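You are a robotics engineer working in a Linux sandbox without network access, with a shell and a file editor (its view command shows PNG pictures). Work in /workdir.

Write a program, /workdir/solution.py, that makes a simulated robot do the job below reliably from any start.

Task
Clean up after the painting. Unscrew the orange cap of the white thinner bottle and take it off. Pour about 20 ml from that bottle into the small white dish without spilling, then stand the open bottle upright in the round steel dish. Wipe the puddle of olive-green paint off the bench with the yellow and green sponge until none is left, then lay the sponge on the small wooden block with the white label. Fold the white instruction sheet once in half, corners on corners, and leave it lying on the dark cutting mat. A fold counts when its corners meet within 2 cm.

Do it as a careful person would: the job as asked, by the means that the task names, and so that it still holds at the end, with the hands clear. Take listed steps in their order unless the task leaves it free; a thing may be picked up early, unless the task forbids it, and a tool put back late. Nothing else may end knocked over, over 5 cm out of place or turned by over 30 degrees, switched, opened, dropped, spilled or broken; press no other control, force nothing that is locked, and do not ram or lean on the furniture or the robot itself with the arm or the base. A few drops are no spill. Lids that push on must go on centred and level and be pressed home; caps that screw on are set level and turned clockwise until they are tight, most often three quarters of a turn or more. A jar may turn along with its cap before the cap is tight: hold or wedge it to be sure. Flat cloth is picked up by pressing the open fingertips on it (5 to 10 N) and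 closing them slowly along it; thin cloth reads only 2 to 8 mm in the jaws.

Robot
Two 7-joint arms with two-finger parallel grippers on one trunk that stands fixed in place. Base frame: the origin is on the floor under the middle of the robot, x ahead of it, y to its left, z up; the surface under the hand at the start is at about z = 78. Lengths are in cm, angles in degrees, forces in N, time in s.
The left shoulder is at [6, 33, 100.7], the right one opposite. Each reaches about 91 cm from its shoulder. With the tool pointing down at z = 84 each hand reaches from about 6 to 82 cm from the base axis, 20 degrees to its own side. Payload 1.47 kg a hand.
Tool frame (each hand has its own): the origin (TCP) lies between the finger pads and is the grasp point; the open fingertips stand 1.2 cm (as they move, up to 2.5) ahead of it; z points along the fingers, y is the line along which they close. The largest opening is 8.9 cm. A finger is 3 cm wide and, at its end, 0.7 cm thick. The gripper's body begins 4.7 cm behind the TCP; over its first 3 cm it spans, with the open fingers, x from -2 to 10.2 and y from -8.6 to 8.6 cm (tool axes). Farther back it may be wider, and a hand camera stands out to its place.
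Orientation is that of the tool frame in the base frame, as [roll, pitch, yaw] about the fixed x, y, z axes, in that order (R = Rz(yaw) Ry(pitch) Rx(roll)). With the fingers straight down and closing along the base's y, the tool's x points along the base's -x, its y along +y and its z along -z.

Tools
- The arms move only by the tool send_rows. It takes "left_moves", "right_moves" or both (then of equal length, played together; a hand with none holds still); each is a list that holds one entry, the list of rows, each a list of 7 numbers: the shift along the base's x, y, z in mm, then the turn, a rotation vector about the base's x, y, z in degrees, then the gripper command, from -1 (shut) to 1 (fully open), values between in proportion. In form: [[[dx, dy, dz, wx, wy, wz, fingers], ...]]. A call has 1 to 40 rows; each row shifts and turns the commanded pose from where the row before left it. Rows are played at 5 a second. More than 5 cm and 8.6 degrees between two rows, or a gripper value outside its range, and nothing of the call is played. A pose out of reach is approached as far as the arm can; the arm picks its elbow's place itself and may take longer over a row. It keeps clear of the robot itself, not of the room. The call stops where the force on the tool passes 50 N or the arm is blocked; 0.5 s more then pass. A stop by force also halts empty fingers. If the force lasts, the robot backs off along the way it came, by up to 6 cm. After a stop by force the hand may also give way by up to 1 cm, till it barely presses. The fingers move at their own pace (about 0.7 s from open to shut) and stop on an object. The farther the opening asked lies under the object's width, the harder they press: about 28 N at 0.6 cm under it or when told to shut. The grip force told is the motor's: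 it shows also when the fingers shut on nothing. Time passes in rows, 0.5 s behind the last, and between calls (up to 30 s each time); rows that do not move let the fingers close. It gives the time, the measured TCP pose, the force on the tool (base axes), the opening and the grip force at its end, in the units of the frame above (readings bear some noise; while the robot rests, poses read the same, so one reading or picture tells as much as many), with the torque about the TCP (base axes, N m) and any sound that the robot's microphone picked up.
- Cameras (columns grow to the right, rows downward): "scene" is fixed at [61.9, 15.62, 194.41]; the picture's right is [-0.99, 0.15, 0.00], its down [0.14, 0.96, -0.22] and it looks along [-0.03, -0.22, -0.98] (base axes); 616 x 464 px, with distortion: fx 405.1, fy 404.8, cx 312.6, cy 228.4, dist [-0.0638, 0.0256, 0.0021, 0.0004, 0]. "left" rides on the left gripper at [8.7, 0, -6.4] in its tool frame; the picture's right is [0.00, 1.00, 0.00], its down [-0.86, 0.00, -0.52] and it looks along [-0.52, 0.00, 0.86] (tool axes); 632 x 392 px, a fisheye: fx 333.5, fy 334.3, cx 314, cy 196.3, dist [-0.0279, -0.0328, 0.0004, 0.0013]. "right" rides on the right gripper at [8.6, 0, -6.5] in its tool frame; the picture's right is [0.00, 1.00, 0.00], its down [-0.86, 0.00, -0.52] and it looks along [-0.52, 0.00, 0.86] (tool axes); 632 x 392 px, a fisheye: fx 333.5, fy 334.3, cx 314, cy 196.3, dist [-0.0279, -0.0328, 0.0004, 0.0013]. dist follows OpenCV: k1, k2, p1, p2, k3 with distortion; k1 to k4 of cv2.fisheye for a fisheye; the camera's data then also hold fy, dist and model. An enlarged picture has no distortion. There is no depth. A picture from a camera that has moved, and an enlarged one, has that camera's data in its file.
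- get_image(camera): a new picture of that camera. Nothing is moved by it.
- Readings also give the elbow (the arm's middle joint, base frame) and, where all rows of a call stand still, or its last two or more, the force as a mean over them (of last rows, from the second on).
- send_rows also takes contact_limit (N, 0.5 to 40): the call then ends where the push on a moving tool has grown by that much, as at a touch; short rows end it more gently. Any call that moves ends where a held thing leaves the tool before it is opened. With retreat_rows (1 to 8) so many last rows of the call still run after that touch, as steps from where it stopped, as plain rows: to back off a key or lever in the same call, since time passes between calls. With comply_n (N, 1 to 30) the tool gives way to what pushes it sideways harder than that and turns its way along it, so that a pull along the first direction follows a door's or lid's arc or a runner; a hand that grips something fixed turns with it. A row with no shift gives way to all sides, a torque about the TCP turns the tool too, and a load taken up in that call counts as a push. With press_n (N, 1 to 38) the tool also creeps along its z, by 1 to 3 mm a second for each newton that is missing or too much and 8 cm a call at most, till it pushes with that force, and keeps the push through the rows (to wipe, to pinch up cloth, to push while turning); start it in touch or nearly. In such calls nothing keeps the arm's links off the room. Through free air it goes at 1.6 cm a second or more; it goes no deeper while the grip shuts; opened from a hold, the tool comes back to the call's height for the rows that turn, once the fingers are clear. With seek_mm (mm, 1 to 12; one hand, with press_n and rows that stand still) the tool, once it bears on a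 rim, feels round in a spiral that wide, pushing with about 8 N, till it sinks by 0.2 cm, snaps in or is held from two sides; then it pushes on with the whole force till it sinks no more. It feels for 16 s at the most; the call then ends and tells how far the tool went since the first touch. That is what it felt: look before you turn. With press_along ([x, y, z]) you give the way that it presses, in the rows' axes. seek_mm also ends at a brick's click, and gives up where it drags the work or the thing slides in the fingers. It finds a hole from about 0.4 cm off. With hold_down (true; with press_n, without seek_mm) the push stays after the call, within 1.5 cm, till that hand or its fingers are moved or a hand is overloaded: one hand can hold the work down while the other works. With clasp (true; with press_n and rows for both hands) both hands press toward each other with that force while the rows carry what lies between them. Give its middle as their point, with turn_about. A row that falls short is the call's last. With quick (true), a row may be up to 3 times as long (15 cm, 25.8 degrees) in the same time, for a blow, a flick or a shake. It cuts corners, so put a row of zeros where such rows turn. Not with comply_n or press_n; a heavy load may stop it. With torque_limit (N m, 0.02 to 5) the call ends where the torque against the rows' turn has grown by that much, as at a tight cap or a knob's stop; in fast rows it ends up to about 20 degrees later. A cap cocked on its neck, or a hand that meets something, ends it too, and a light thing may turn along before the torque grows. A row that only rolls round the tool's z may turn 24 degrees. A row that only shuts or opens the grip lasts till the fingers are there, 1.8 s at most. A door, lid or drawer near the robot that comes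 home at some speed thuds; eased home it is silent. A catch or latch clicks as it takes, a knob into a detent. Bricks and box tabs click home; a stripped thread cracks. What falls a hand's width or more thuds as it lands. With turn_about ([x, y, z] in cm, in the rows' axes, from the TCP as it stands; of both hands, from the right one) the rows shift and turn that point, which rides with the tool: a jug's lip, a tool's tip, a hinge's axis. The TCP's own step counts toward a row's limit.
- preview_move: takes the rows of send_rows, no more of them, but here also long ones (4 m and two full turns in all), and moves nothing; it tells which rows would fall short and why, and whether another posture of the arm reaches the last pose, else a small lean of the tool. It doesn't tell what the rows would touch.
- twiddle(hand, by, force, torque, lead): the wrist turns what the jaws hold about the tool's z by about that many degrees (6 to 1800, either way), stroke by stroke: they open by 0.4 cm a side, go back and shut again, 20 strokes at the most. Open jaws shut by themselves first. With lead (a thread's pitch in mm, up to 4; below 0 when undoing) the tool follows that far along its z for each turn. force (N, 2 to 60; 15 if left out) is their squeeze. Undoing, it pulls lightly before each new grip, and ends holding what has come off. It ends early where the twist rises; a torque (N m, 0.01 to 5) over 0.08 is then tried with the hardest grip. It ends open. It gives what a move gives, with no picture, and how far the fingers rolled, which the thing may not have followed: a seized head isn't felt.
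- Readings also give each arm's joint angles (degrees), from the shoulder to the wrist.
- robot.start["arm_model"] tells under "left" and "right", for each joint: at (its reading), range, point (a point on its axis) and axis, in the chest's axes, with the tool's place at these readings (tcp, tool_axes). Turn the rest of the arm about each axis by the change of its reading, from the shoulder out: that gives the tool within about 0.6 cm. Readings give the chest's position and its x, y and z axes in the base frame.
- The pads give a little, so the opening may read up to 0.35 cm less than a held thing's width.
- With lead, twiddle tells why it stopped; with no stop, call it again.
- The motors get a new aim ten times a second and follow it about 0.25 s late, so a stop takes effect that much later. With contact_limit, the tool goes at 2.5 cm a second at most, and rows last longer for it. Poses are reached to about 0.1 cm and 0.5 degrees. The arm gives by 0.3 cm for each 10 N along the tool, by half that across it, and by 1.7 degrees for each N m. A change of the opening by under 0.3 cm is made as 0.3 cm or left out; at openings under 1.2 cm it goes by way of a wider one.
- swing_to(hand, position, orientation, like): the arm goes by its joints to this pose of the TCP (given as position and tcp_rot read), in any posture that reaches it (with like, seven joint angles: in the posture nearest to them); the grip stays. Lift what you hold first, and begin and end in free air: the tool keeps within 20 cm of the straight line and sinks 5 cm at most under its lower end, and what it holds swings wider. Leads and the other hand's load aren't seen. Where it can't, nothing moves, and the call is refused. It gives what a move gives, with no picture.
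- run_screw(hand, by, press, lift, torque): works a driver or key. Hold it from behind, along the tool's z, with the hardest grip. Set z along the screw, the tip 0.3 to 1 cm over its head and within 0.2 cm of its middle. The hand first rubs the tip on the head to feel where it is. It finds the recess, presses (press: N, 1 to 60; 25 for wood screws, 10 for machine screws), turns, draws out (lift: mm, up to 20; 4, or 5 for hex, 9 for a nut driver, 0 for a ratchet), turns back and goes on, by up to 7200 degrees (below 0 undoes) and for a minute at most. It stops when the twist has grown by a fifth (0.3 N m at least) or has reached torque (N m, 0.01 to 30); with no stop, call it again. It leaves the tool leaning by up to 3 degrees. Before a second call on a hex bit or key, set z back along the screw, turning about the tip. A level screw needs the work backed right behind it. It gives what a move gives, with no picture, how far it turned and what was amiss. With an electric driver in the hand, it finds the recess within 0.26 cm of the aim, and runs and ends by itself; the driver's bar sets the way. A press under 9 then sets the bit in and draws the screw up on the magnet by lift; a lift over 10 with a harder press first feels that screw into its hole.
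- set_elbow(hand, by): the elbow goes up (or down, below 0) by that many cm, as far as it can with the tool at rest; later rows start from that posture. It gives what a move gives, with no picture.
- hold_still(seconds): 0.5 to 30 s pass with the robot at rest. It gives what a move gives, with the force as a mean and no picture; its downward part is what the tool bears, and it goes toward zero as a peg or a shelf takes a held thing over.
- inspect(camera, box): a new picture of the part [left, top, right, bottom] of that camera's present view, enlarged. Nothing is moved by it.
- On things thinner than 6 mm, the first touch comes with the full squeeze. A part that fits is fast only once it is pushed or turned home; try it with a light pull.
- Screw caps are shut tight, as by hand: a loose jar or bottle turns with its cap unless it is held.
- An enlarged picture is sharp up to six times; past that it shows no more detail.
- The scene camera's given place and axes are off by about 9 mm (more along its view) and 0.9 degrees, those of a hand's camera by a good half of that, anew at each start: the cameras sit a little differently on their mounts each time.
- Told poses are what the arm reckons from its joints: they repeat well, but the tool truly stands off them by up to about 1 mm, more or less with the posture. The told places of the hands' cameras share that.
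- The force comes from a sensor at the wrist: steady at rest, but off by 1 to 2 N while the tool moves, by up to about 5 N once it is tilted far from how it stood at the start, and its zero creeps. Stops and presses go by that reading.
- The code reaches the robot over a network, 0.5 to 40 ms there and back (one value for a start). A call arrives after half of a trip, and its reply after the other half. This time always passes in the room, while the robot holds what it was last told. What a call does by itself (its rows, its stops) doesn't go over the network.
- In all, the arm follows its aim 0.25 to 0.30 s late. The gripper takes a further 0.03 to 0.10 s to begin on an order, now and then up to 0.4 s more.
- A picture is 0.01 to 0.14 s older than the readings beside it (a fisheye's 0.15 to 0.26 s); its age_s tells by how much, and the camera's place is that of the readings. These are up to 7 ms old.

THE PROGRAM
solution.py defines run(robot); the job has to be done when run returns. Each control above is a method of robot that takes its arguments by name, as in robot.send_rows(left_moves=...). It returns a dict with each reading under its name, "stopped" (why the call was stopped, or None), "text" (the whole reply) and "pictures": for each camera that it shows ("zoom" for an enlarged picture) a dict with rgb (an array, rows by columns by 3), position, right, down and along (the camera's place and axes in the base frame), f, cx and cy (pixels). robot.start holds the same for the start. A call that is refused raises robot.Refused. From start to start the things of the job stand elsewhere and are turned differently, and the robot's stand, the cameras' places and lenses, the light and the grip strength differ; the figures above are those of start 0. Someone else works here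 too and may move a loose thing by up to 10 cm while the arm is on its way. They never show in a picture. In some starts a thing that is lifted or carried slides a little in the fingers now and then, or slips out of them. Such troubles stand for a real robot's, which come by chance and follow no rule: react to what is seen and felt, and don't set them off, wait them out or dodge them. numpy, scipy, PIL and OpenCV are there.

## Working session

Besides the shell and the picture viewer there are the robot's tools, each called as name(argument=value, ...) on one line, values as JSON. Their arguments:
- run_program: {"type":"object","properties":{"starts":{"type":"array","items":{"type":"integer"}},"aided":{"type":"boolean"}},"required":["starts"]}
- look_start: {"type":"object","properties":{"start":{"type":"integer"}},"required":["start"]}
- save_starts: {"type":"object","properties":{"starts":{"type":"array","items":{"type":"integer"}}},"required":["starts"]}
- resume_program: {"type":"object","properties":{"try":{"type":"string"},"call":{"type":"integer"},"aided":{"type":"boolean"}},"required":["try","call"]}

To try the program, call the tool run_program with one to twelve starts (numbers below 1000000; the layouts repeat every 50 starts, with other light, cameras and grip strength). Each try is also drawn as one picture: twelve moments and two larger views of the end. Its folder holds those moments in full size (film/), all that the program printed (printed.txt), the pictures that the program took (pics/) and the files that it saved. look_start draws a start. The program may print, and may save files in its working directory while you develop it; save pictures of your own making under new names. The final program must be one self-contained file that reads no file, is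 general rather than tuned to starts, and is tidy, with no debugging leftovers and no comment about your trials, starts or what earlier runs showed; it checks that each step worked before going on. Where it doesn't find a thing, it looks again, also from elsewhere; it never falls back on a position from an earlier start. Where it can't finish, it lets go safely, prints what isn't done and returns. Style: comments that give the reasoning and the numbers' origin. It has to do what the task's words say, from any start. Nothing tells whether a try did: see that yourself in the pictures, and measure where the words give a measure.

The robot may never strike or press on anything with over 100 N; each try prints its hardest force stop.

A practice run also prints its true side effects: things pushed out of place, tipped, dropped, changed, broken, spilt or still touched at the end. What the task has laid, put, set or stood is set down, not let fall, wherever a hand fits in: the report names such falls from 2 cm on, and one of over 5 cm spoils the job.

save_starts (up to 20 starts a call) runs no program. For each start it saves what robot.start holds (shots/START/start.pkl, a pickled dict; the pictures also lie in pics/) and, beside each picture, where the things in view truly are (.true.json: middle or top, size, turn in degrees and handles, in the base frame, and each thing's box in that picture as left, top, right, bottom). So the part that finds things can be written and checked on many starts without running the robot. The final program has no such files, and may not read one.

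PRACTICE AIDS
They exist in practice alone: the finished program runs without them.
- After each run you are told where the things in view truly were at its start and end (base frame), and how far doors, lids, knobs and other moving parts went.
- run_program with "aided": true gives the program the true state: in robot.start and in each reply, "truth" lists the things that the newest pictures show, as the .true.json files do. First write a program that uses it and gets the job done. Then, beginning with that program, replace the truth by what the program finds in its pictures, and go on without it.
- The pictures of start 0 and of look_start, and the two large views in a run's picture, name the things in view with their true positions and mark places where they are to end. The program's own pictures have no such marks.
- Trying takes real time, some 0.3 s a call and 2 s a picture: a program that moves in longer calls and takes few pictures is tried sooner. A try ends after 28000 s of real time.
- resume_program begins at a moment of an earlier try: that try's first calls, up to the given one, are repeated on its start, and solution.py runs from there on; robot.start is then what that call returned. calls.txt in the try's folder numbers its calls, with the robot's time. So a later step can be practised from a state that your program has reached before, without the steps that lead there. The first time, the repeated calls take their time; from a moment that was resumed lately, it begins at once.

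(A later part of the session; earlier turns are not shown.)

```bash
cd /workdir && sed -n 1,620p solution.py
```

```text
"""Cleans up after the painting: opens the thinner bottle, pours 20 ml, stands the bottle in the
steel dish, wipes up the paint, lays the sponge on the block and folds the instruction sheet.

Lengths are in cm and angles in degrees, in the robot's base frame. All places come from the two
hand cameras. Each thing is looked at again just before a hand goes to it, since it may have been moved.
"""

import time
from functools import cached_property
from itertools import product

import cv2
import numpy as np
from scipy import ndimage
from scipy.optimize import least_squares, minimize
from scipy.spatial.transform import Rotation

X, Y, Z = np.eye(3)


class Trouble(Exception):
    """A step can't be finished; the text says why."""


class Slipped(Trouble):
    """A carried thing has left the fingers of a hand."""

    def __init__(self, hand):
        super().__init__(f"it slipped out of the {hand.side} hand")
        self.hand = hand


# ------------------------------------------------------------------ geometry

def heading(degrees):
    """The level unit vector with that azimuth."""
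    return np.array([np.cos(np.radians(degrees)), np.sin(np.radians(degrees)), 0.0])


def azimuth(vector):
    return float(np.degrees(np.arctan2(vector[1], vector[0])))


def wrap(degrees, period=360):
    return (degrees + period / 2) % period - period / 2


def at(point, z):
    """The point's x and y at height z."""
    return np.array([point[0], point[1], z], float)


def apart(a, b):
    """The level distance of two points."""
    return float(np.hypot(a[0] - b[0], a[1] - b[1]))


def ramp(value, low, high):
    """0 at `low`, 1 at `high`, and level beyond them."""
    return np.clip((value - low) / (high - low), 0, 1)


def matrix(turn):
    """The matrix of a rotation vector in degrees."""
    return Rotation.from_rotvec(np.radians(turn)).as_matrix()


def turn_of(rot):
    return np.degrees(Rotation.from_matrix(rot).as_rotvec())


def pointing(camera, lean=0.0, toward=None):
    """The tool pointing down with its camera on the side of azimuth `camera`, then leant so
    that the fingers point `lean` degrees off the vertical toward an azimuth (the camera's)."""
    tilt = np.cross(heading(camera if toward is None else toward), Z) * lean
    return matrix(tilt) @ matrix(Z * camera) @ np.diag([1.0, -1.0, -1.0])


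def tilt_and_camera(rot):
    """Undoes `pointing`: the lean as a rotation vector, and the camera's azimuth."""
    axis = np.cross(-Z, rot[:, 2])
    size = np.linalg.norm(axis)
    tilt = axis / max(size, 1e-9) * np.degrees(np.arctan2(size, -rot[2, 2]))
    return tilt, azimuth(matrix(-tilt) @ rot[:, 0])


def tip_ahead(width):
    """How far the fingertips stand ahead of the TCP: they swing forward as they close."""
    return float(np.interp(width, [0, 5, 7, 7.7, 8.36, 8.9], [2.6, 2.35, 1.95, 1.75, 1.52, 1.3]))


def vantage(target, distance, rot):
    """The pose from which a hand's camera sees the target at that distance, 23 degrees off the
    fingers' line: a little above the picture's middle, where the fingers don't hide it."""
    sight = rot @ np.array([-np.sin(np.radians(23)), 0, np.cos(np.radians(23))])
    return target - sight * distance - rot @ np.array([8.7, 0, -6.4]), rot


# ------------------------------------------------------------------- cameras

# The bench's wood as log(red/green), log(blue/green) and log(green), for a camera with no cast.
WOOD = np.array([0.33, -0.41, 4.5])


class View:
    """A picture with its camera. `mount` corrects the camera's told place: a shift (cm) and a
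    turn (degrees), both in the camera's own axes. `tone` is how that camera shows the bench."""

    def __init__(self, picture, mount=np.zeros(6), tone=WOOD):
        self.picture, self.tone = picture, tone
        self.rgb = np.ascontiguousarray(picture["rgb"], np.uint8)
        told = np.array([picture["right"], picture["down"], picture["along"]], float).T
        self.position = np.array(picture["position"], float) + told @ mount[:3]
        self.axes = told @ matrix(mount[3:])
        self.f = picture["f"]
        self.scale = np.array([picture["f"], picture.get("fy", picture["f"])])
        self.middle = np.array([picture["cx"], picture["cy"]])
        self.fisheye = picture["dist"] if picture.get("model") == "fisheye" else None

    def bend(self, angle):
        k = self.fisheye
        return angle * (1 + k[0] * angle ** 2 + k[1] * angle ** 4 + k[2] * angle ** 6 + k[3] * angle ** 8)

    def project(self, points):
        """Pixels of base-frame points; far outside the picture where the lens doesn't see them."""
        local = (np.asarray(points, float) - self.position) @ self.axes
        off = np.hypot(local[..., 0], local[..., 1]) + 1e-9
        angle = np.arctan2(off, local[..., 2])
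        seen = angle < 1.1
        angle = np.minimum(angle, 1.1)
        radius = np.where(seen, np.tan(angle) if self.fisheye is None else self.bend(angle), 9.0)
        return local[..., :2] * (radius / off)[..., None] * self.scale + self.middle

    def rays(self, pixels):
        flat = (np.asarray(pixels, float) - self.middle) / self.scale
        radius = np.hypot(flat[..., 0], flat[..., 1]) + 1e-9
        if self.fisheye is None:
            angle = np.arctan(radius)
        else:
            table = np.linspace(0, 1.25, 500)
            angle = np.interp(radius, self.bend(table), table)
        local = np.concatenate([flat * (np.sin(angle) / radius)[..., None], np.cos(angle)[..., None]], -1)
        return local @ self.axes.T

    def on_level(self, pixels, z):
        """Where the pixels' rays meet the level z."""
        rays = self.rays(pixels)
        return self.position + rays * ((z - self.position[2]) / rays[..., 2])[..., None]

    def sample(self, image, points):
        """The image's values at a two-dimensional array of base-frame points."""
        pixels = self.project(points).astype(np.float32)
        return cv2.remap(image, pixels[..., 0], pixels[..., 1], cv2.INTER_LINEAR)

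    @cached_property
    def usable(self):
        """1 where the picture shows the room, 0 in the lens's black corners and on the fingers."""
        dark = (cv2.blur(self.rgb, (5, 5)).max(-1) < 45).astype(np.uint8)
        if self.fisheye is None:
            return np.ones(dark.shape, np.float32)
        _, labels = cv2.connectedComponents(cv2.morphologyEx(dark, cv2.MORPH_OPEN, np.ones((7, 7))))
        rim = np.unique(np.r_[labels[-1], labels[:, 0], labels[:, -1]])
        return 1 - cv2.dilate(np.isin(labels, rim[rim > 0]).astype(np.float32), np.ones((7, 7)))

    @cached_property
    def logs(self):
        red, green, blue = np.moveaxis(np.log(cv2.GaussianBlur(self.rgb.astype(np.float32), (0, 0), 0.8) + 4), -1, 0)
        return np.dstack([red - green, blue - green, green])

    @cached_property
    def tints(self):
        """Redness, warmth and light, free of the camera's cast and gain. Shade and glare move a
        colour along the line from wood to grey; redness is measured across that line."""
        red, blue, light = np.moveaxis((self.logs - self.tone + WOOD).astype(np.float32), -1, 0)
        return red + 0.55 * blue, red - blue, light - WOOD[2].astype(np.float32)


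# --------------------------------------------------------------------- hands

OPEN = 8.9
CLEAR = 98.0  # at this height the fingers pass 4 cm over the bottle, the tallest thing on the bench


class Hand:
    """One arm with its gripper and camera. Both hands share `state`, the newest readings."""

    def __init__(self, robot, state, side):
        self.robot, self.state, self.side = robot, state, side
        self.sign = 1 if side == "left" else -1
        self.shoulder = np.array([6.0, 33.0 * self.sign, 100.7])
        self.opening = OPEN
        self.carrying = False
        self.mount, self.tone = np.zeros(6), WOOD
        self.first_sight = View(state["pictures"][side]), self.pos, self.rot

    def call(self, name, **arguments):
        reply = getattr(self.robot, name)(**arguments)
        self.state.update(reply)
        if self.carrying and "left the" in (reply.get("stopped") or ""):
            self.carrying = False
            raise Slipped(self)
        return reply

    def reading(self, name):
        return np.array(self.state[f"{self.side}_{name}"], float)

    @property
    def pos(self):
        return self.reading("position")

    @property
    def rot(self):
        return Rotation.from_euler("xyz", self.reading("tcp_rot"), degrees=True).as_matrix()

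    @property
    def width(self):
        return float(self.reading("gripper_width"))

    def outward(self, point):
        """The azimuth from the shoulder to the point."""
        return azimuth(np.asarray(point) - self.shoulder)

    def reaches(self, point, limit=67.0):
        """Pointing down, the tool gets 71 cm from the shoulder; the rest is margin."""
        return apart(point, self.shoulder) <= limit

    def moves(self, rows):
        """Rows of six numbers as send_rows takes them, with the jaws' command added."""
        jaw = float(np.clip(2 * self.opening / OPEN - 1, -1, 1))
        return {f"{self.side}_moves": [[[*map(float, row), jaw] for row in rows]]}

    def send(self, rows, **options):
        """Plays rows of six numbers; returns why they were stopped, or None."""
        for first in range(0, len(rows), 40):
            stopped = self.call("send_rows", **self.moves(rows[first:first + 40]), **options)["stopped"]
            if stopped:
                return stopped
        return None

    def path(self, poses, step=3.5, turn=8.0, **options):
        """Straight lines through (position, orientation) poses, `step` cm and `turn` degrees a row."""
        pos, rot, rows = self.pos, self.rot, []
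        for next_pos, next_rot in poses:
            shift, swing = next_pos - pos, turn_of(next_rot @ rot.T)
            count = int(max(np.linalg.norm(shift) / step, np.linalg.norm(swing) / turn)) + 1
            rows += [[*(10 * shift / count), *(swing / count)]] * count
            pos, rot = next_pos, next_rot
        return self.send(rows, **options)

    def move(self, pos, rot=None, **options):
        return self.path([(pos, self.rot if rot is None else rot)], **options)

    def shift(self, by, **options):
        return self.move(self.pos + by, **options)

    def travel(self, pos, rot, step=3.5, turn=8.0):
        """A straight move that turns the way round that the last joint allows: its stop lies
        where the camera faces the arm's own shoulder, so the camera never passes that side."""
        start = self.pos
        (tilt0, camera0), (tilt1, camera1) = tilt_and_camera(self.rot), tilt_and_camera(rot)
        by_joint = self.outward(start) + self.sign * self.reading("joint angles")[6]
        camera0 = by_joint + wrap(camera0 - by_joint)
        camera1 = self.outward(pos) + wrap(camera1 - self.outward(pos))
        count = int(max(np.linalg.norm(pos - start) / step,
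                        np.hypot(camera1 - camera0, np.linalg.norm(tilt1 - tilt0)) / turn) * 1.03) + 1
        poses = [(start + (pos - start) * part,
                  matrix(tilt0 + (tilt1 - tilt0) * part) @ pointing(camera0 + (camera1 - camera0) * part))
                 for part in np.linspace(0, 1, count + 1)[1:]]
        self.path(poses, step=step, turn=turn)
        self.arrive(pos, rot)

    def arrive(self, pos, rot):
        """Checks that a pose in free air was reached, and makes up a shortfall once."""
        for last in (False, True):
            if np.linalg.norm(self.pos - pos) < 0.5 and np.linalg.norm(turn_of(rot @ self.rot.T)) < 2:
                return
            if last:
                raise Trouble(f"the {self.side} hand can't get to {np.round(pos)}")
            self.move(pos, rot, step=2.0)

    def rise(self, z, **options):
        if self.pos[2] < z - 0.5:
            self.move(at(self.pos, z), **options)

    def grip(self, opening, rows=1, **options):
        """Drives the jaws to that opening and returns the one they came to."""
        self.opening = opening
        self.send([np.zeros(6)] * rows, **options)
        return self.width

    def hold(self, opening, width):
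        """Closes on a thing; true if the jaws then press, and stand within 0.5 cm of its width."""
        self.carrying = abs(self.grip(opening) - width) < 0.5 and self.reading("gripper_force") > 2.5
        return self.carrying

    def release(self, opening):
        self.carrying = False
        self.grip(opening)

    def touch(self, depth, limit=3.0):
        """Sinks by up to `depth`; true if it met something."""
        return self.shift(-Z * depth, step=0.4, contact_limit=limit) is not None

    def picture(self, name, **arguments):
        # A picture is up to 0.26 s old: without a pause it shows the arm still settling.
        time.sleep(0.4)
        pictures = self.call(name, camera=self.side, **arguments)["pictures"]
        return View(pictures.get("zoom") or pictures[self.side], self.mount, self.tone)

    def look(self):
        return self.picture("get_image")

    def zoom(self, point, radius):
        """An enlarged picture of what lies within `radius` cm of a point."""
        first, first_pos, first_rot = self.first_sight
        point = first_pos + first_rot @ self.rot.T @ (point - self.pos)
        height, width = first.rgb.shape[:2]
        half = min(np.arctan(radius / np.linalg.norm(point - first.position)) * first.f, height / 2)
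        u, v = np.clip(first.project(point), half, [width - half, height - half])
        return self.picture("inspect", box=[int(u - half), int(v - half), int(u + half), int(v + half)])

    def park(self):
        """Out to its own side, clear of the other arm's work and high above the bench."""
        self.rise(CLEAR)
        self.travel(np.array([34.0, 50.0 * self.sign, 108.0]), pointing(0))


def shift_both(left, right, by):
    """Both hands go the same way together, half a cm a row."""
    count = min(int(np.linalg.norm(by) / 0.5) + 1, 40)
    rows = [np.r_[10 * by / count, 0, 0, 0]] * count
    left.call("send_rows", **left.moves(rows), **right.moves(rows))


BENCH = 78.0


class Plan:
    """A picture redrawn as a map of the level z, `cell` cm a pixel; rows go along x, columns along y."""

    def __init__(self, view, middle, half, z, cell):
        half = np.broadcast_to(half, 2)
        self.origin, self.cell, self.z = np.asarray(middle[:2]) - half, cell, z
        rows, columns = np.mgrid[:int(2 * half[0] / cell), :int(2 * half[1] / cell)]
        self.points = self.place(rows, columns)
        self.pixels = view.project(self.points).astype(np.float32)
        self.rgb = self.draw(view.rgb)
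        self.seen = self.draw(view.usable) > 0.99

    def draw(self, image):
        return cv2.remap(image, self.pixels[..., 0], self.pixels[..., 1], cv2.INTER_LINEAR)

    def place(self, row, column):
        return np.stack(np.broadcast_arrays(self.origin[0] + row * self.cell,
                                            self.origin[1] + column * self.cell, self.z), -1)


def texture(plan):
    """The fine pattern of a map, free of shading."""
    grey = np.log(plan.rgb.astype(np.float32).sum(-1) + 30)
    return np.clip(cv2.GaussianBlur(grey, (0, 0), 1.0) - cv2.GaussianBlur(grey, (0, 0), 5), -0.08, 0.08)


def peak(score):
    """The row and column of an array's maximum, to a fraction of a pixel; None on its border."""
    row, column = np.unravel_index(np.argmax(score), score.shape)
    if not (0 < row < score.shape[0] - 1 and 0 < column < score.shape[1] - 1):
        return None
    lines = score[row - 1:row + 2, column], score[row, column - 1:column + 2]
    return np.array([row, column]) + [(a - c) / (2 * (a - 2 * b + c) - 1e-9) for a, b, c in lines]


def shared_marks(first, second, patch=14, search=22):
    """Pairs of places at which two maps show the same mark on the bench."""
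    (a, pattern_a, bare_a), (b, pattern_b, bare_b) = first, second
    both = cv2.erode((bare_a & bare_b).astype(np.uint8), np.ones((2 * patch + 1,) * 2), borderValue=0)
    reach = patch + search
    both[:reach], both[-reach:], both[:, :reach], both[:, -reach:] = 0, 0, 0, 0
    corners = cv2.goodFeaturesToTrack(pattern_a, 120, 0.001, 12, mask=both, blockSize=15)
    for column, row in [] if corners is None else corners[:, 0].astype(int):
        score = cv2.matchTemplate(pattern_b[row - reach:row + reach + 1, column - reach:column + reach + 1],
                                  pattern_a[row - patch:row + patch + 1, column - patch:column + patch + 1],
                                  cv2.TM_CCOEFF_NORMED)
        best = peak(score)
        if best is None or score.max() < 0.6:
            continue
        # Wood grain matches itself all along its run: only a peak that stands alone is a mark.
        rows, columns = np.indices(score.shape)
        if score[np.hypot(rows - best[0], columns - best[1]) > 5].max() < score.max() - 0.06:
            yield a.place(row, column), b.place(row + best[0] - search, column + best[1] - search)


def calibrate(shots):
    """Finds how the two hand cameras truly sit on their mounts. `shots` are (side, view) with the
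    hands turned different ways; with the right mounts, all put a mark at the same place."""
    maps = []
    for _, view in shots:
        plan = Plan(view, (50, 0), (32, 64), BENCH, 0.125)
        red, green, blue = np.moveaxis(cv2.blur(plan.rgb, (9, 9)).astype(float), -1, 0)
        near = np.linalg.norm(plan.points - view.position, axis=-1) < 62
        maps.append((plan, texture(plan), plan.seen & near & (red + green > 2.5 * blue)))
    groups = []
    for i in range(len(shots)):
        for j in range(i):
            pairs = np.array(list(shared_marks(maps[i], maps[j])))
            if len(pairs):
                groups.append([(shots[k][0], shots[k][1], shots[k][1].project(pairs[:, n]))
                               for n, k in enumerate((i, j))])

    def misses(mounts):
        mount = {"left": mounts[:6], "right": mounts[6:]}
        places = [[View(view.picture, mount[side]).on_level(pixels, BENCH) for side, view, pixels in group]
                  for group in groups]
        return np.concatenate([(a - b)[:, :2] for a, b in places])

    mounts = np.zeros(12)
    if not groups:
        raise Trouble("the cameras see no marks on the bench")
    # The mounts are off by about half a cm and half a degree: a weak pull toward zero.
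    for scale in (0.6, 0.25, 0.08):
        mounts = least_squares(lambda m: np.r_[misses(m).ravel(), 0.1 * m], mounts,
                               loss="cauchy", f_scale=scale).x
    miss = np.linalg.norm(misses(mounts), axis=1)
    return {"left": mounts[:6], "right": mounts[6:]}


# -------------------------------------------------------------- finding things

# Each test gives 0 to 1 for every pixel. Redness reads about 0.3 on the cap, 0.11 on the bench,
# 0.05 on the block, 0 on white and steel, -0.25 on paint and -0.65 on the sponge's green side;
# warmth about 0.73 on wood, 0.2 on steel and 0.1 on white; light 0 on wood and 0.85 on paper.

def orange(redness, warmth, light):
    return ramp(redness, 0.14, 0.25)


def grey(redness, warmth, light):
    return ramp(warmth, 0.58, 0.32) * ramp(redness, -0.2, -0.1)


def white(redness, warmth, light):
    return grey(redness, warmth, light) * ramp(light, -0.6, -0.15)


def paper(redness, warmth, light):
    return ramp(warmth, 0.45, 0.2) * ramp(light, 0.2, 0.65)


def green(redness, warmth, light):
    return ramp(redness, -0.28, -0.48)


def olive(redness, warmth, light):
    return ramp(redness, 0.0, -0.16) * ramp(warmth, 0.15, 0.35)


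def tan(redness, warmth, light):
    return ramp(redness, 0.12, 0.04) * ramp(redness, -0.15, -0.05) * ramp(warmth, 0.3, 0.45)


def wood(redness, warmth, light):
    return ramp(np.abs(redness - 0.1), 0.12, 0.08) * ramp(warmth, 0.25, 0.4) * ramp(light, -1.2, -0.9)


def circle(radius, z):
    return np.array([at(radius * heading(angle), z) for angle in range(0, 360, 10)])


def oblong(length, width, z, corner=0.01):
    """A rectangle with rounded corners, its length along x."""
    ring = circle(corner, z)
    return ring + np.sign(circle(1, 0) + [1e-6, 1e-6, 0]) * [length / 2 - corner, width / 2 - corner, 0]


class Shape:
    """A convex thing as its level outlines, the top one first, and the test for its colour.
    A pose is (x, y, turn); `period` is the turn that leaves it the same, 0 if it is round."""

    def __init__(self, name, colour, outlines, period=0):
        self.name, self.colour, self.outlines, self.period = name, colour, outlines, period
        self.top = outlines[0][0, 2]
        self.radius = np.hypot(*outlines[0][:, :2].T).max()

    def raised(self, by):
        return Shape(self.name, self.colour, [outline + by * Z for outline in self.outlines], self.period)

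    def placed(self, pose, points=None):
        points = np.concatenate(self.outlines) if points is None else points
        return points @ matrix(Z * pose[2]).T + at(pose, 0)

    def silhouette(self, pose, view, count=64):
        """Points along its outline as the camera sees it, on the level of its top, and their normals."""
        rays = self.placed(pose) - view.position
        flat = view.position + rays * ((self.top - view.position[2]) / rays[:, 2])[:, None]
        hull = flat[cv2.convexHull(flat[:, :2].astype(np.float32), returnPoints=False)[:, 0]]
        hull = np.roll(hull, -np.argmax(hull @ heading(pose[2] + 33)), 0)
        hull = np.vstack([hull, hull[:1]])
        run = np.r_[0, np.cumsum(np.linalg.norm(np.diff(hull, axis=0), axis=1))]
        ring = np.stack([np.interp(np.linspace(0, run[-1], count + 1), run, column) for column in hull.T], -1)
        normals = np.cross(np.diff(ring, axis=0), Z)
        return (ring[1:] + ring[:-1]) / 2, normals / np.linalg.norm(normals, axis=1)[:, None]

    def contrast(self, pose, view, image):
        """How much more it has its colour just inside the outline than just outside, and the
        share of the outline that is in sight."""
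        edge, normals = self.silhouette(pose, view)
        gaps = np.array([0.06, 0.15, 0.3, 0.5])[:, None, None]
        inside, outside = (view.sample(image, edge + side * gaps * normals) for side in (-1, 1))
        seen = inside[..., 1] * outside[..., 1]
        return (seen * (inside[..., 0] - outside[..., 0])).sum() / (seen.sum() + 1), seen.mean()

    def images(self, views):
        return [np.dstack([self.colour(*view.tints), view.usable]).astype(np.float32) for view in views]

    def guesses(self, views, images, middle, half, count):
        """The best matches of its top face on the map that the views make together."""
        cell = 0.25
        rows, columns = np.mgrid[:int(2 * half[0] / cell), :int(2 * half[1] / cell)]
        points = np.dstack([middle[0] - half[0] + rows * cell, middle[1] - half[1] + columns * cell,
                            np.full(rows.shape, self.top)])
        total = np.zeros(rows.shape + (2,), np.float32)
        for view, image in zip(views, images):
            weight = (30 / np.linalg.norm(points - view.position, axis=-1)) ** 2
            total += view.sample(image * image[..., 1:], points) * weight[..., None]
        level = np.where(total[..., 1] > 0.05, total[..., 0] / (total[..., 1] + 1e-6), 0.3).astype(np.float32)
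        size = int((self.radius + 1.5) / cell)
        turns = np.arange(0, max(self.period, 1), 10 if self.radius < 10 else 3)
        scores = []
        for turn in turns:
            face = np.zeros((2 * size + 1,) * 2, np.uint8)
            corners = self.placed((0, 0, turn), self.outlines[0])[:, 1::-1] / cell + size
            cv2.fillPoly(face, [np.round(corners * 16).astype(np.int32)], 1, shift=4)
            border = cv2.dilate(face, cv2.getStructuringElement(cv2.MORPH_ELLIPSE, (9, 9))) - face
            scores.append(cv2.filter2D(level, -1, face / face.sum() - border / border.sum()))
        best, turn = np.max(scores, 0), turns[np.argmax(scores, 0)]
        peaks = np.argwhere((best == ndimage.maximum_filter(best, 13)) & (best > max(0.15, 0.5 * best.max())))
        peaks = sorted(map(tuple, peaks), key=lambda index: -best[index])[:count]
        return [np.r_[points[index][:2], turn[index]] for index in peaks]

    def fit(self, views, images, pose):
        """The pose near a guess that fits the views best, and its contrast. Near views count more."""
        weights = [self.contrast(pose, view, image)[1] for view, image in zip(views, images)]
        used = [(view, image, weight / np.sum((at(pose, self.top) - view.position) ** 2))
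                for view, image, weight in zip(views, images, weights) if weight > 0.55]
        used = sorted(used, key=lambda entry: -entry[2])[:5]
        if not used:
            return pose, 0.0
        steps = np.diag([0.3, 0.3, 20 / self.radius])[:3 if self.period else 2]

        def cost(change):
            return -np.average([self.contrast(pose + change @ steps, view, image)[0] for view, image, _ in used],
                               weights=[weight for *_, weight in used])

        result = minimize(cost, np.zeros(len(steps)), method="Nelder-Mead", options={
            "initial_simplex": np.vstack([np.zeros(len(steps)), np.eye(len(steps))]), "xatol": 0.04, "fatol": 1})
        return pose + result.x @ steps, -result.fun

    def matches(self, views, middle, half, count=4):
        """Its likely poses within `half` of a middle, with their contrasts, the best first."""
        images = self.images(views)
        half = np.broadcast_to(half, 2) + self.radius
        found = [self.fit(views, images, pose) for pose in self.guesses(views, images, middle, half, count)]
        return sorted(found, key=lambda match: -match[1])


# Sizes and heights in cm, as measured on the things.
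CAP = Shape("cap", orange, [circle(1.27, 89.9), circle(1.3, 88.5)])
DISH = Shape("white dish", white, [circle(3.38, 80.25), circle(2.4, BENCH)])
STEEL = Shape("steel dish", grey, [circle(5.45, 82.15)])
SPONGE = Shape("sponge", green, [oblong(9.3, 6.3, 81.2, 0.8), oblong(9.3, 6.3, 80.6, 0.8)], 180)
LABEL = Shape("block's label", white, [oblong(7.0, 2.8, 79.75)], 180)
BLOCK = Shape("block", tan, [oblong(14.0, 10.0, 79.75)], 180)
SHEET = Shape("sheet", paper, [oblong(29.7, 21.0, 78.2)], 180)


def tone_of(views):
    """How a camera shows the bench: the median of its wood-coloured pixels."""
    logs = np.concatenate([view.logs[view.usable > 0][::7] for view in views])
    return np.median(logs[(logs[:, 0] > 0.15) & (logs[:, 1] < -0.2)], axis=0)


# ---------------------------------------------------------- what stands where

FOUND = 0.22  # the least outline contrast that counts as the thing; a clear view gives about 0.6

# What each thing takes up: half length, half width, corner radius and top.
BOTTLE = "the open bottle"
ROOM_TAKEN = {BOTTLE: (0, 0, 2.2, 91.0), CAP: (0, 0, 2.2, 89.9), DISH: (0, 0, 3.4, 80.3),
              STEEL: (0, 0, 5.5, 82.2), SPONGE: (4.2, 2.7, 0.5, 81.2), BLOCK: (7, 5, 0, 79.8),
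              SHEET: (14.85, 10.5, 0, 78.4)}


def hand_points(pos, rot, width):
    """Points on the gripper's outside: fingers, knuckles, body and camera."""
    side, tip = width / 2, tip_ahead(width)
    half = [(x, y, z) for x in (-1.5, 1.5) for y, z in
            ((side, tip), (side + 0.8, tip), (side + 1.5, -2.0), (3.9 + 0.38 * width, -3.5), (6.3 + 0.26 * width, -5.0))]
    half += [(x, y, -7.0) for x in (-3.8, 0, 3.8) for y in (0, 3.0, 6.0)]
    half += [(x, 2.0, z) for x in (7.0, 10.2) for z in (-4.7, -8.0)]
    return pos + np.vstack([half, np.multiply(half, [1, -1, 1])]) @ rot.T


class Room:
    """Where the things are, as last seen, and where the bench is bare."""

    def __init__(self):
        self.poses, self.lookalikes, self.taken = {}, {}, dict(ROOM_TAKEN)
        self.bench = self.bare = self.puddle = None

    def map_bench(self, views):
        plans = [Plan(view, (48, 0), (32, 62), BENCH, 0.5) for view in views]
        votes = sum(plan.seen * plan.draw(wood(*view.tints)) for plan, view in zip(plans, views))
        self.bench = plans[0].points
        bare = votes > 0.5 * sum(plan.seen for plan in plans) + 0.01
        self.bare = ndimage.binary_closing(bare, np.ones((3, 3)))  # closes the joints between planks
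        paint = sum(plan.seen * plan.draw(olive(*view.tints)) for plan, view in zip(plans, views))
        paint = ndimage.binary_opening(paint > 0.5 * sum(plan.seen for plan in plans) + 0.01, np.ones((3, 3)))
        labels, count = ndimage.label(paint)
        self.puddle = self.bench[labels == 1 + np.argmax(np.bincount(labels[paint] - 1))] if count else None
```

```bash
cd /workdir && sed -n 620,1000p solution.py
```

```text
    def learn(self, shape, views, middle=(48, 0), half=(28, 56)):
        """Searches the views for a thing; true if it is there."""
        matches = (LABEL if shape is BLOCK else shape).matches(views, middle, half)
        others = self.lookalikes.get(shape, [])
        matches = [(pose, score) for pose, score in matches
                   if score > FOUND and all(apart(pose, other) > 4 for other in others)]
        if not matches:
            return False
        pose = matches[0][0]
        if shape is BLOCK:
            # The label lies across one end, 5 cm from the middle; the block's tan tells which end.
            ends = [np.r_[pose[:2] + 5 * heading(pose[2] + side)[:2], pose[2] + side] for side in (-90, 90)]
            images = BLOCK.images(views)
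            pose = max(ends, key=lambda end: sum(BLOCK.contrast(end, view, image)[0]
                                                 for view, image in zip(views, images)))
        if shape not in self.poses:
            self.lookalikes[shape] = [other for other, _ in matches[1:] if apart(other, matches[0][0]) > 7]
        self.poses[shape] = pose
        return True

    def refind(self, shape, views):
        """Looks for a thing where it was, then as far round as someone may have moved it."""
        return any(self.learn(shape, views, self.poses[shape], half) for half in
                   ((7, 17) if shape is BLOCK else (1.5, 12)))

    def gaps(self, shape, points):
        """The level distance of points from a thing's outline; below 0 over it."""
        *half, radius, _ = self.taken[shape]
        pose = self.poses[shape]
        out = np.abs((points - at(pose, 0)) @ matrix(Z * pose[2]))[..., :2] - half
        return np.linalg.norm(np.maximum(out, 0), axis=-1) + np.minimum(out.max(-1), 0) - radius

    def clearance(self, points, without=()):
        """How near a set of points, or each of an array of sets, comes to any thing but those named."""
        nearest = np.inf
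        for shape in self.poses:
            if shape not in without:
                gaps, over = self.gaps(shape, points), points[..., 2] - self.taken[shape][3]
                nearest = np.minimum(nearest, np.where(over > 0, np.hypot(np.maximum(gaps, 0), over), gaps).min(-1))
        return nearest

    def highest(self, points, margin, without=()):
        """The highest top within `margin` of the points, seen from above."""
        return max([BENCH] + [self.taken[shape][3] for shape in self.poses
                              if shape not in without and self.gaps(shape, points).min() < margin])

    def free_spot(self, radius, cost, without=()):
        """The cheapest spot with that much bare bench round it, or else nearly that much."""
        free = self.bare.copy()
        for shape in self.poses:
            gaps = self.gaps(shape, self.bench)
            free = free | (gaps < 1.5) if shape in without else free
        for shape in self.poses:
            if shape not in without:
                free &= self.gaps(shape, self.bench) > 0
        # The floor looks like the bench, so keep behind the line that the things stand on.
        free &= self.bench[..., 0] > min(pose[0] for pose in self.poses.values()) - 2
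        room = ndimage.distance_transform_edt(free) * 0.5
        costs = cost(self.bench) + 10 * np.maximum(radius - room, 0) + np.where(room > radius - 1.5, 0, np.inf)
        if not np.isfinite(costs.min()):
            raise Trouble("there is no free place on the bench")
        return self.bench[np.unravel_index(np.argmin(costs), costs.shape)]


# ------------------------------------------------- the bottle's mouth and the dish

MOUTH = 0.97  # inner radius of the neck


def find_mouth(view, pos, rot):
    """Fits the open mouth, dark inside its white ring. `pos` is where it is expected, and the x
    of `rot` the bottle's axis; it may have slid and tipped in the plane of x and z, as between
    jaws. Returns its middle and axes, or None if it isn't there."""
    light = cv2.GaussianBlur(view.logs[..., 2], (0, 0), 1.0)
    ring = circle(1, 0)[:, [2, 0, 1]]

    def placed(change):
        return pos + rot @ change[:3], rot @ matrix(Y * change[3])

    def contrast(middles, axes, gaps=(0.02, 0.045)):
        def brightness(radius):
            return view.sample(light, np.atleast_2d(middles)[:, None] + radius * ring @ axes.T)
        return np.mean([np.clip(brightness(MOUTH + gap) - brightness(MOUTH - 2 * gap), -0.2, 0.7).mean(1)
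                        for gap in gaps], 0)

    def refine(start):
        fit = minimize(lambda change: -contrast(*placed(change))[0], start, method="Nelder-Mead", options={
            "initial_simplex": np.vstack([start, start + np.diag([0.1, 0.05, 0.05, 2])]), "xatol": 0.01, "fatol": 1})
        return placed(fit.x) if -fit.fun > 0.2 else None

    shifts = np.mgrid[-1.6:1.61:0.16, -0.2:0.21:0.1, -1.2:1.21:0.06].reshape(3, -1).T
    tips = np.arange(-15, 16, 5)
    scores = np.array([contrast(pos + shifts @ rot.T, rot @ matrix(Y * tip), [0.05]) for tip in tips])
    tip, shift = np.unravel_index(np.argmax(scores), scores.shape)
    return refine(np.r_[shifts[shift], tips[tip]])


# The dish's inside, measured on enlarged pictures: depth under the rim and radius, in cm.
WALL_DEPTH, WALL_RADIUS = [0.0, 1.66, 1.89], [3.24, 2.75, 2.1]


def volume_at(depth):
    """The ml in the dish when the surface lies that deep under the rim."""
    depths = np.linspace(min(depth, WALL_DEPTH[-1]), WALL_DEPTH[-1], 60)
    return float(np.mean(np.pi * np.interp(depths, WALL_DEPTH, WALL_RADIUS) ** 2) * (depths[-1] - depths[0]))


def find_rim(view, pose):
    """The middle of the dish's rim. Its size in the picture gives its distance, so that the
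    thinner's depth is measured against the rim itself."""
    whiteness = view.tints[1]
    rays, radii = circle(1, 0), np.linspace(3.0, 3.75, 76)
    middle = at(pose, DISH.top)
    points = middle + rays[:, None] * radii[:, None]
    rise = np.diff(cv2.blur(view.sample(whiteness, points), (3, 1)), axis=1)
    inside = view.sample(view.usable, points).min(1) > 0.99
    sharp = inside & (rise.max(1) > 0.035)
    if sharp.sum() < 12:
        return None
    edge = (points[np.arange(len(rays)), rise.argmax(1)] + rays * 0.005)[sharp]
    x, y, radius = least_squares(lambda c: np.hypot(edge[:, 0] - c[0], edge[:, 1] - c[1]) - c[2],
                                 [*middle[:2], DISH.radius], loss="cauchy", f_scale=0.02).x
    return view.position + (np.array([x, y, DISH.top]) - view.position) * DISH.radius / radius


DEPTHS = np.arange(0.12, 2.2, 0.01)  # past the floor's depth they run in across the floor


def wall_tint(view, rim, away):
    """Green over red down the dish's wall, for a fan of directions that the bottle doesn't hide."""
    radii = np.interp(DEPTHS, [*WALL_DEPTH, 2.2], [*WALL_RADIUS, 1.2])
    rays = np.array([heading(away + turn) for turn in range(-110, 111, 4)])
    points = rim + rays[:, None] * radii[:, None] - Z * np.minimum(DEPTHS, WALL_DEPTH[-1])[:, None]
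    return np.ma.array(view.sample(-view.logs[..., 0], points), mask=view.sample(view.usable, points) < 0.99)


def poured(tint, empty):
    """The ml in the dish. The thinner is nearly clear, but tints what lies under it by 0.02 to
    0.05 against the empty dish; its edge is where half of that sets in."""
    change = np.ma.median(tint - empty, axis=0).filled(0)
    change = ndimage.median_filter(change - np.median(change[DEPTHS < 0.35]), 7)
    floor = np.median(change[DEPTHS > WALL_DEPTH[-1]])
    if floor < 0.008:
        return 0.0
    dry = np.flatnonzero((change < floor / 2) & (DEPTHS < WALL_DEPTH[-1]))
    return volume_at(DEPTHS[dry[-1]])


# --------------------------------------------------------------------- the job

# Where the hands meet: both reach it, and the right one can point level there.
MEETING, APPROACH = np.array([52.0, 12.0, 98.0]), 44.0
BOTTLE_HEIGHT = 11.6


def plan_wipe(paint, rooms):
    """Picks a turn of the hand and landing places, as cells of 0.25 cm, that bring the paint under
    the sponge. `rooms` tells for each turn where the sponge may go."""
    plans = []
    for camera, allowed in rooms.items():
        along, across = np.moveaxis(np.abs(np.mgrid[-22:23, -22:23].T @ matrix(-Z * camera)[:2, :2].T / 4), -1, 0)
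        inset = np.minimum(4.5 - along, 3.0 - across).T
        rest, stops = paint.copy(), []
        while len(stops) < 4:
            # Paint well inside the sponge's outline is taken up best.
            gain = cv2.filter2D(rest, -1, np.sqrt(np.clip(inset, 0, 3)), borderType=cv2.BORDER_CONSTANT) * allowed
            stop = np.unravel_index(np.argmax(gain), gain.shape)
            if gain[stop] < 0.01:
                break
            stops.append(stop)
            landing = np.zeros_like(rest)
            landing[stop] = 1
            rest = rest * (cv2.filter2D(landing, -1, 1.0 * (inset > 0), borderType=cv2.BORDER_CONSTANT) < 0.5)
        plans.append((rest.sum() / paint.sum() * 20 + len(stops) + abs(camera - 45) / 300, camera, allowed, stops))
    return min(plans, key=lambda plan: plan[0])[1:]


class Job:

    def __init__(self, robot):
        state = dict(robot.start)
        self.left, self.right = Hand(robot, state, "left"), Hand(robot, state, "right")
        self.room = Room()
        self.mouth = np.array([6.1, 0.0, 0.0]), np.eye(3)  # in the right tool's frame

    def other(self, hand):
        return self.right if hand is self.left else self.left

    # ---- looking

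    def survey(self):
        """Looks over the bench from three sides with each hand, fits the cameras and finds the things."""
        hands = self.left, self.right
        shots = [(hand.side, hand.first_sight[0]) for hand in hands]
        for hand in hands:
            hand.travel(np.array([33.0, 28.0 * hand.sign, 112.0]), pointing(-170 * hand.sign))
            shots.append((hand.side, hand.look()))
        for hand in hands:
            for pos, rot in (([42.0, 10.0 * hand.sign, 110.0], pointing(-90 * hand.sign)),
                             ([40.0, 22.0 * hand.sign, 110.0], pointing(0, 31))):
                hand.travel(np.array(pos), rot)
                shots.append((hand.side, hand.look()))
            hand.park()
        mounts = calibrate(shots)
        views = []
        for hand in hands:
            own = [view for side, view in shots if side == hand.side]
            hand.mount, hand.tone = mounts[hand.side], tone_of(own)
            views += [View(view.picture, hand.mount, hand.tone) for view in own]
        self.room.map_bench(views)
        for shape in CAP, DISH, STEEL, SPONGE, BLOCK, SHEET:
            self.room.learn(shape, views)

    def place_of(self, shape):
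        """The thing's pose; if it hasn't been seen yet, the free hands look from other places."""
        if shape not in self.room.poses:
            views = []
            for hand in self.left, self.right:
                if not hand.carrying:
                    for y in 44.0, 24.0, 4.0:
                        hand.travel(np.array([34.0, y * hand.sign, 108.0]), pointing(0, 10))
                        views.append(hand.look())
                    hand.park()
            if not self.room.learn(shape, views):
                raise Trouble(f"the {shape.name} can't be found")
        return self.room.poses[shape]

    def spot(self, hand, shape):
        """Finds the thing anew from where the hand is; failing that, from higher up on either side."""
        old, pos, rot = self.room.poses[shape], hand.pos, hand.rot
        views = [hand.look()]
        if self.room.refind(shape, views):
            return self.room.poses[shape]
        hand.rise(108)
        for side in 1, -1:
            camera = hand.outward(old) + 70 * side
            hand.travel(at(pos, 108), pointing(camera, 8) if not hand.carrying else pointing(camera))
            views.append(hand.look())
        if not self.room.refind(shape, views[1:]):
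            raise Trouble(f"the {shape.name} is no longer where it was")
        hand.travel(at(pos, 108), rot)
        return self.room.poses[shape]

    # ---- taking and setting down

    def roomiest(self, hand, pos, cameras, opening, without):
        """Of the given sides for the camera, the one that leaves the gripper most room. Among
        roomy ones, that which keeps the last joint nearest to the middle of its range."""
        def merit(camera):
            room = self.room.clearance(hand_points(pos, pointing(camera), opening), without)
            twist = abs(wrap(camera - hand.outward(pos)))
            return min(room, 2.5) - twist / 180 - 10 * (twist > 165)
        return pointing(max(cameras, key=merit))

    def take(self, hand, shape, z, opening, squeeze, width, cameras):
        """Takes a thing from above with the TCP at height z. False if it lies out of that hand's reach."""
        hover = max(shape.top + 6.5, 94.0)
        for _ in range(5):
            pose = self.place_of(shape)
            if not hand.reaches(pose):
                hand.rise(CLEAR)
                return False
            rot = self.roomiest(hand, at(pose, z), cameras(pose), opening, [shape])
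            hand.opening = opening
            if apart(hand.pos, pose) > 2:
                hand.rise(CLEAR)
                hand.travel(at(pose, CLEAR), rot)
            hand.travel(at(pose, hover), rot)
            seen = self.spot(hand, shape)
            if apart(seen, pose) > 1.5 or shape.period and abs(wrap(seen[2] - pose[2], shape.period)) > 10:
                continue
            rot = self.roomiest(hand, at(seen, z), cameras(seen), opening, [shape])
            hand.travel(at(seen, hover - 2), rot)
            if not hand.move(at(seen, z), step=0.5, contact_limit=4) and hand.hold(squeeze, width):
                return True
            hand.release(opening)
            hand.move(at(seen, hover), step=2)
        raise Trouble(f"the {shape.name} can't be gripped")

    def set_down(self, hand, spot, z, opening):
        """Lowers the load till it bears, which it should at height z, and lets go. If it bears
        at another height it is lifted again, and the result is false."""
        hand.move(at(spot, z + 2.5), step=2)
        touched = hand.touch(4.0, limit=2.5)
        if not touched or not -1.0 < hand.pos[2] - z < 1.3:
            hand.shift(Z * 5, step=2)
            return False
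        hand.release(opening)
        hand.shift(Z * 3, step=1.5)
        hand.rise(CLEAR)
        return True

    def carry(self, hand, spot, rot, underside, radius, shape):
        """Carries a load, whose underside hangs that far under the TCP, just over what is in its way."""
        way = np.linspace(hand.pos, at(spot, hand.pos[2]), 40)
        z = self.room.highest(way, radius + 2, [shape]) + 1.5 + underside
        for pos in way[::4]:
            while self.room.clearance(hand_points(at(pos, z), rot, hand.width), [shape]) < 5 and z < CLEAR:
                z += 1
        hand.rise(z, step=2)
        hand.travel(at(spot, max(z, hand.pos[2])), rot, step=2.5, turn=6)

    def despite_slips(self, step, shape):
        """Does a step that takes a thing up, and begins it anew when the thing slips out."""
        for _ in range(4):
            try:
                return step()
            except Slipped as slip:
                hand = slip.hand
                self.room.poses[shape] = at(hand.pos, azimuth(hand.rot[:, 0]))
                hand.release(OPEN)
                hand.rise(CLEAR)
        raise Trouble(f"the {shape.name} keeps slipping out of the fingers")

    def clear_hands(self):
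        """Stands whatever a hand still holds on a free spot, and parks both hands."""
        for hand in self.left, self.right:
            if hand.carrying:
                spot = self.room.free_spot(7, lambda points: np.abs(np.linalg.norm(points - hand.shoulder, axis=-1) - 55))
                hand.rise(CLEAR)
                hand.move(at(spot, hand.pos[2]), step=2)
                hand.touch(hand.pos[2] - BENCH)
                hand.release(OPEN)
            if hand.pos[2] < CLEAR + 1:
                hand.shift(-5 * hand.rot[:, 2], step=2)
            hand.park()

    def middle_spot(self, shape, radius):
        """A free spot that both hands reach well, near to where the thing lies."""
        def cost(points):
            spans = [np.linalg.norm((points - hand.shoulder)[..., :2], axis=-1) for hand in (self.left, self.right)]
            near = np.linalg.norm(points[..., :2] - self.room.poses[shape][:2], axis=-1)
            return near + 5 * np.maximum(np.maximum(*spans) - 61, 0)
        return self.room.free_spot(radius, cost, [shape])

    # ---- the bottle

    def bring_bottle(self):
        """The right hand moves the bottle into the left one's reach."""
        right, grip = self.right, 85.9  # the fingers on the straight part, the cap 0.7 cm under the palm
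        self.left.park()
        if not self.take(right, CAP, grip, 7.5, 0, 4.35, lambda pose: range(0, 360, 15)):
            raise Trouble("the bottle is out of reach")
        spot = self.middle_spot(CAP, 5)
        rot = self.roomiest(right, at(spot, grip), range(0, 360, 15), 7.5, [CAP])
        self.carry(right, spot, rot, grip - BENCH, 2.2, CAP)
        if not self.set_down(right, spot, grip, 7.5):
            raise Trouble("the bottle can't be set down")
        self.room.poses[CAP] = at(spot, 0)
        right.park()

    def uncap(self):
        """The left hand lifts the bottle by its cap; the right one holds it while the left unscrews."""
        left, right = self.left, self.right
        for _ in range(3):
            if self.take(left, CAP, 90.6, 5.5, 0, 2.56, lambda pose: [APPROACH - 90]):
                break
            self.bring_bottle()
        else:
            raise Trouble("the bottle stays out of reach")
        over = MEETING + 7.1 * Z  # the right hand then grips 5.5 cm above the bottom, at the middle
        left.rise(over[2] - 6, step=2.5)
        left.travel(over, pointing(APPROACH - 90), step=2.5)
        del self.room.poses[CAP]
        level, ahead = pointing(APPROACH, 90), heading(APPROACH)
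        right.opening = OPEN
        right.travel(np.array([42.0, -25.0, 108.0]), pointing(APPROACH, 30))
        right.travel(MEETING - 9 * ahead + 2 * Z, pointing(APPROACH, 50))
        right.travel(MEETING - 7 * ahead, level)
        right.move(MEETING, level, step=1.5)
        if not right.hold(0, 4.35):
            raise Trouble("the right hand doesn't get hold of the bottle")
        left.carrying = False
        for _ in range(8):
            # Short turns keep the left camera away from the right one.
            why = left.call("twiddle", hand="left", by=-150, force=30, torque=1.5, lead=-3)["stopped"] or ""
            if "come off" in why:
                break
        else:
            raise Trouble("the cap doesn't come off")
```

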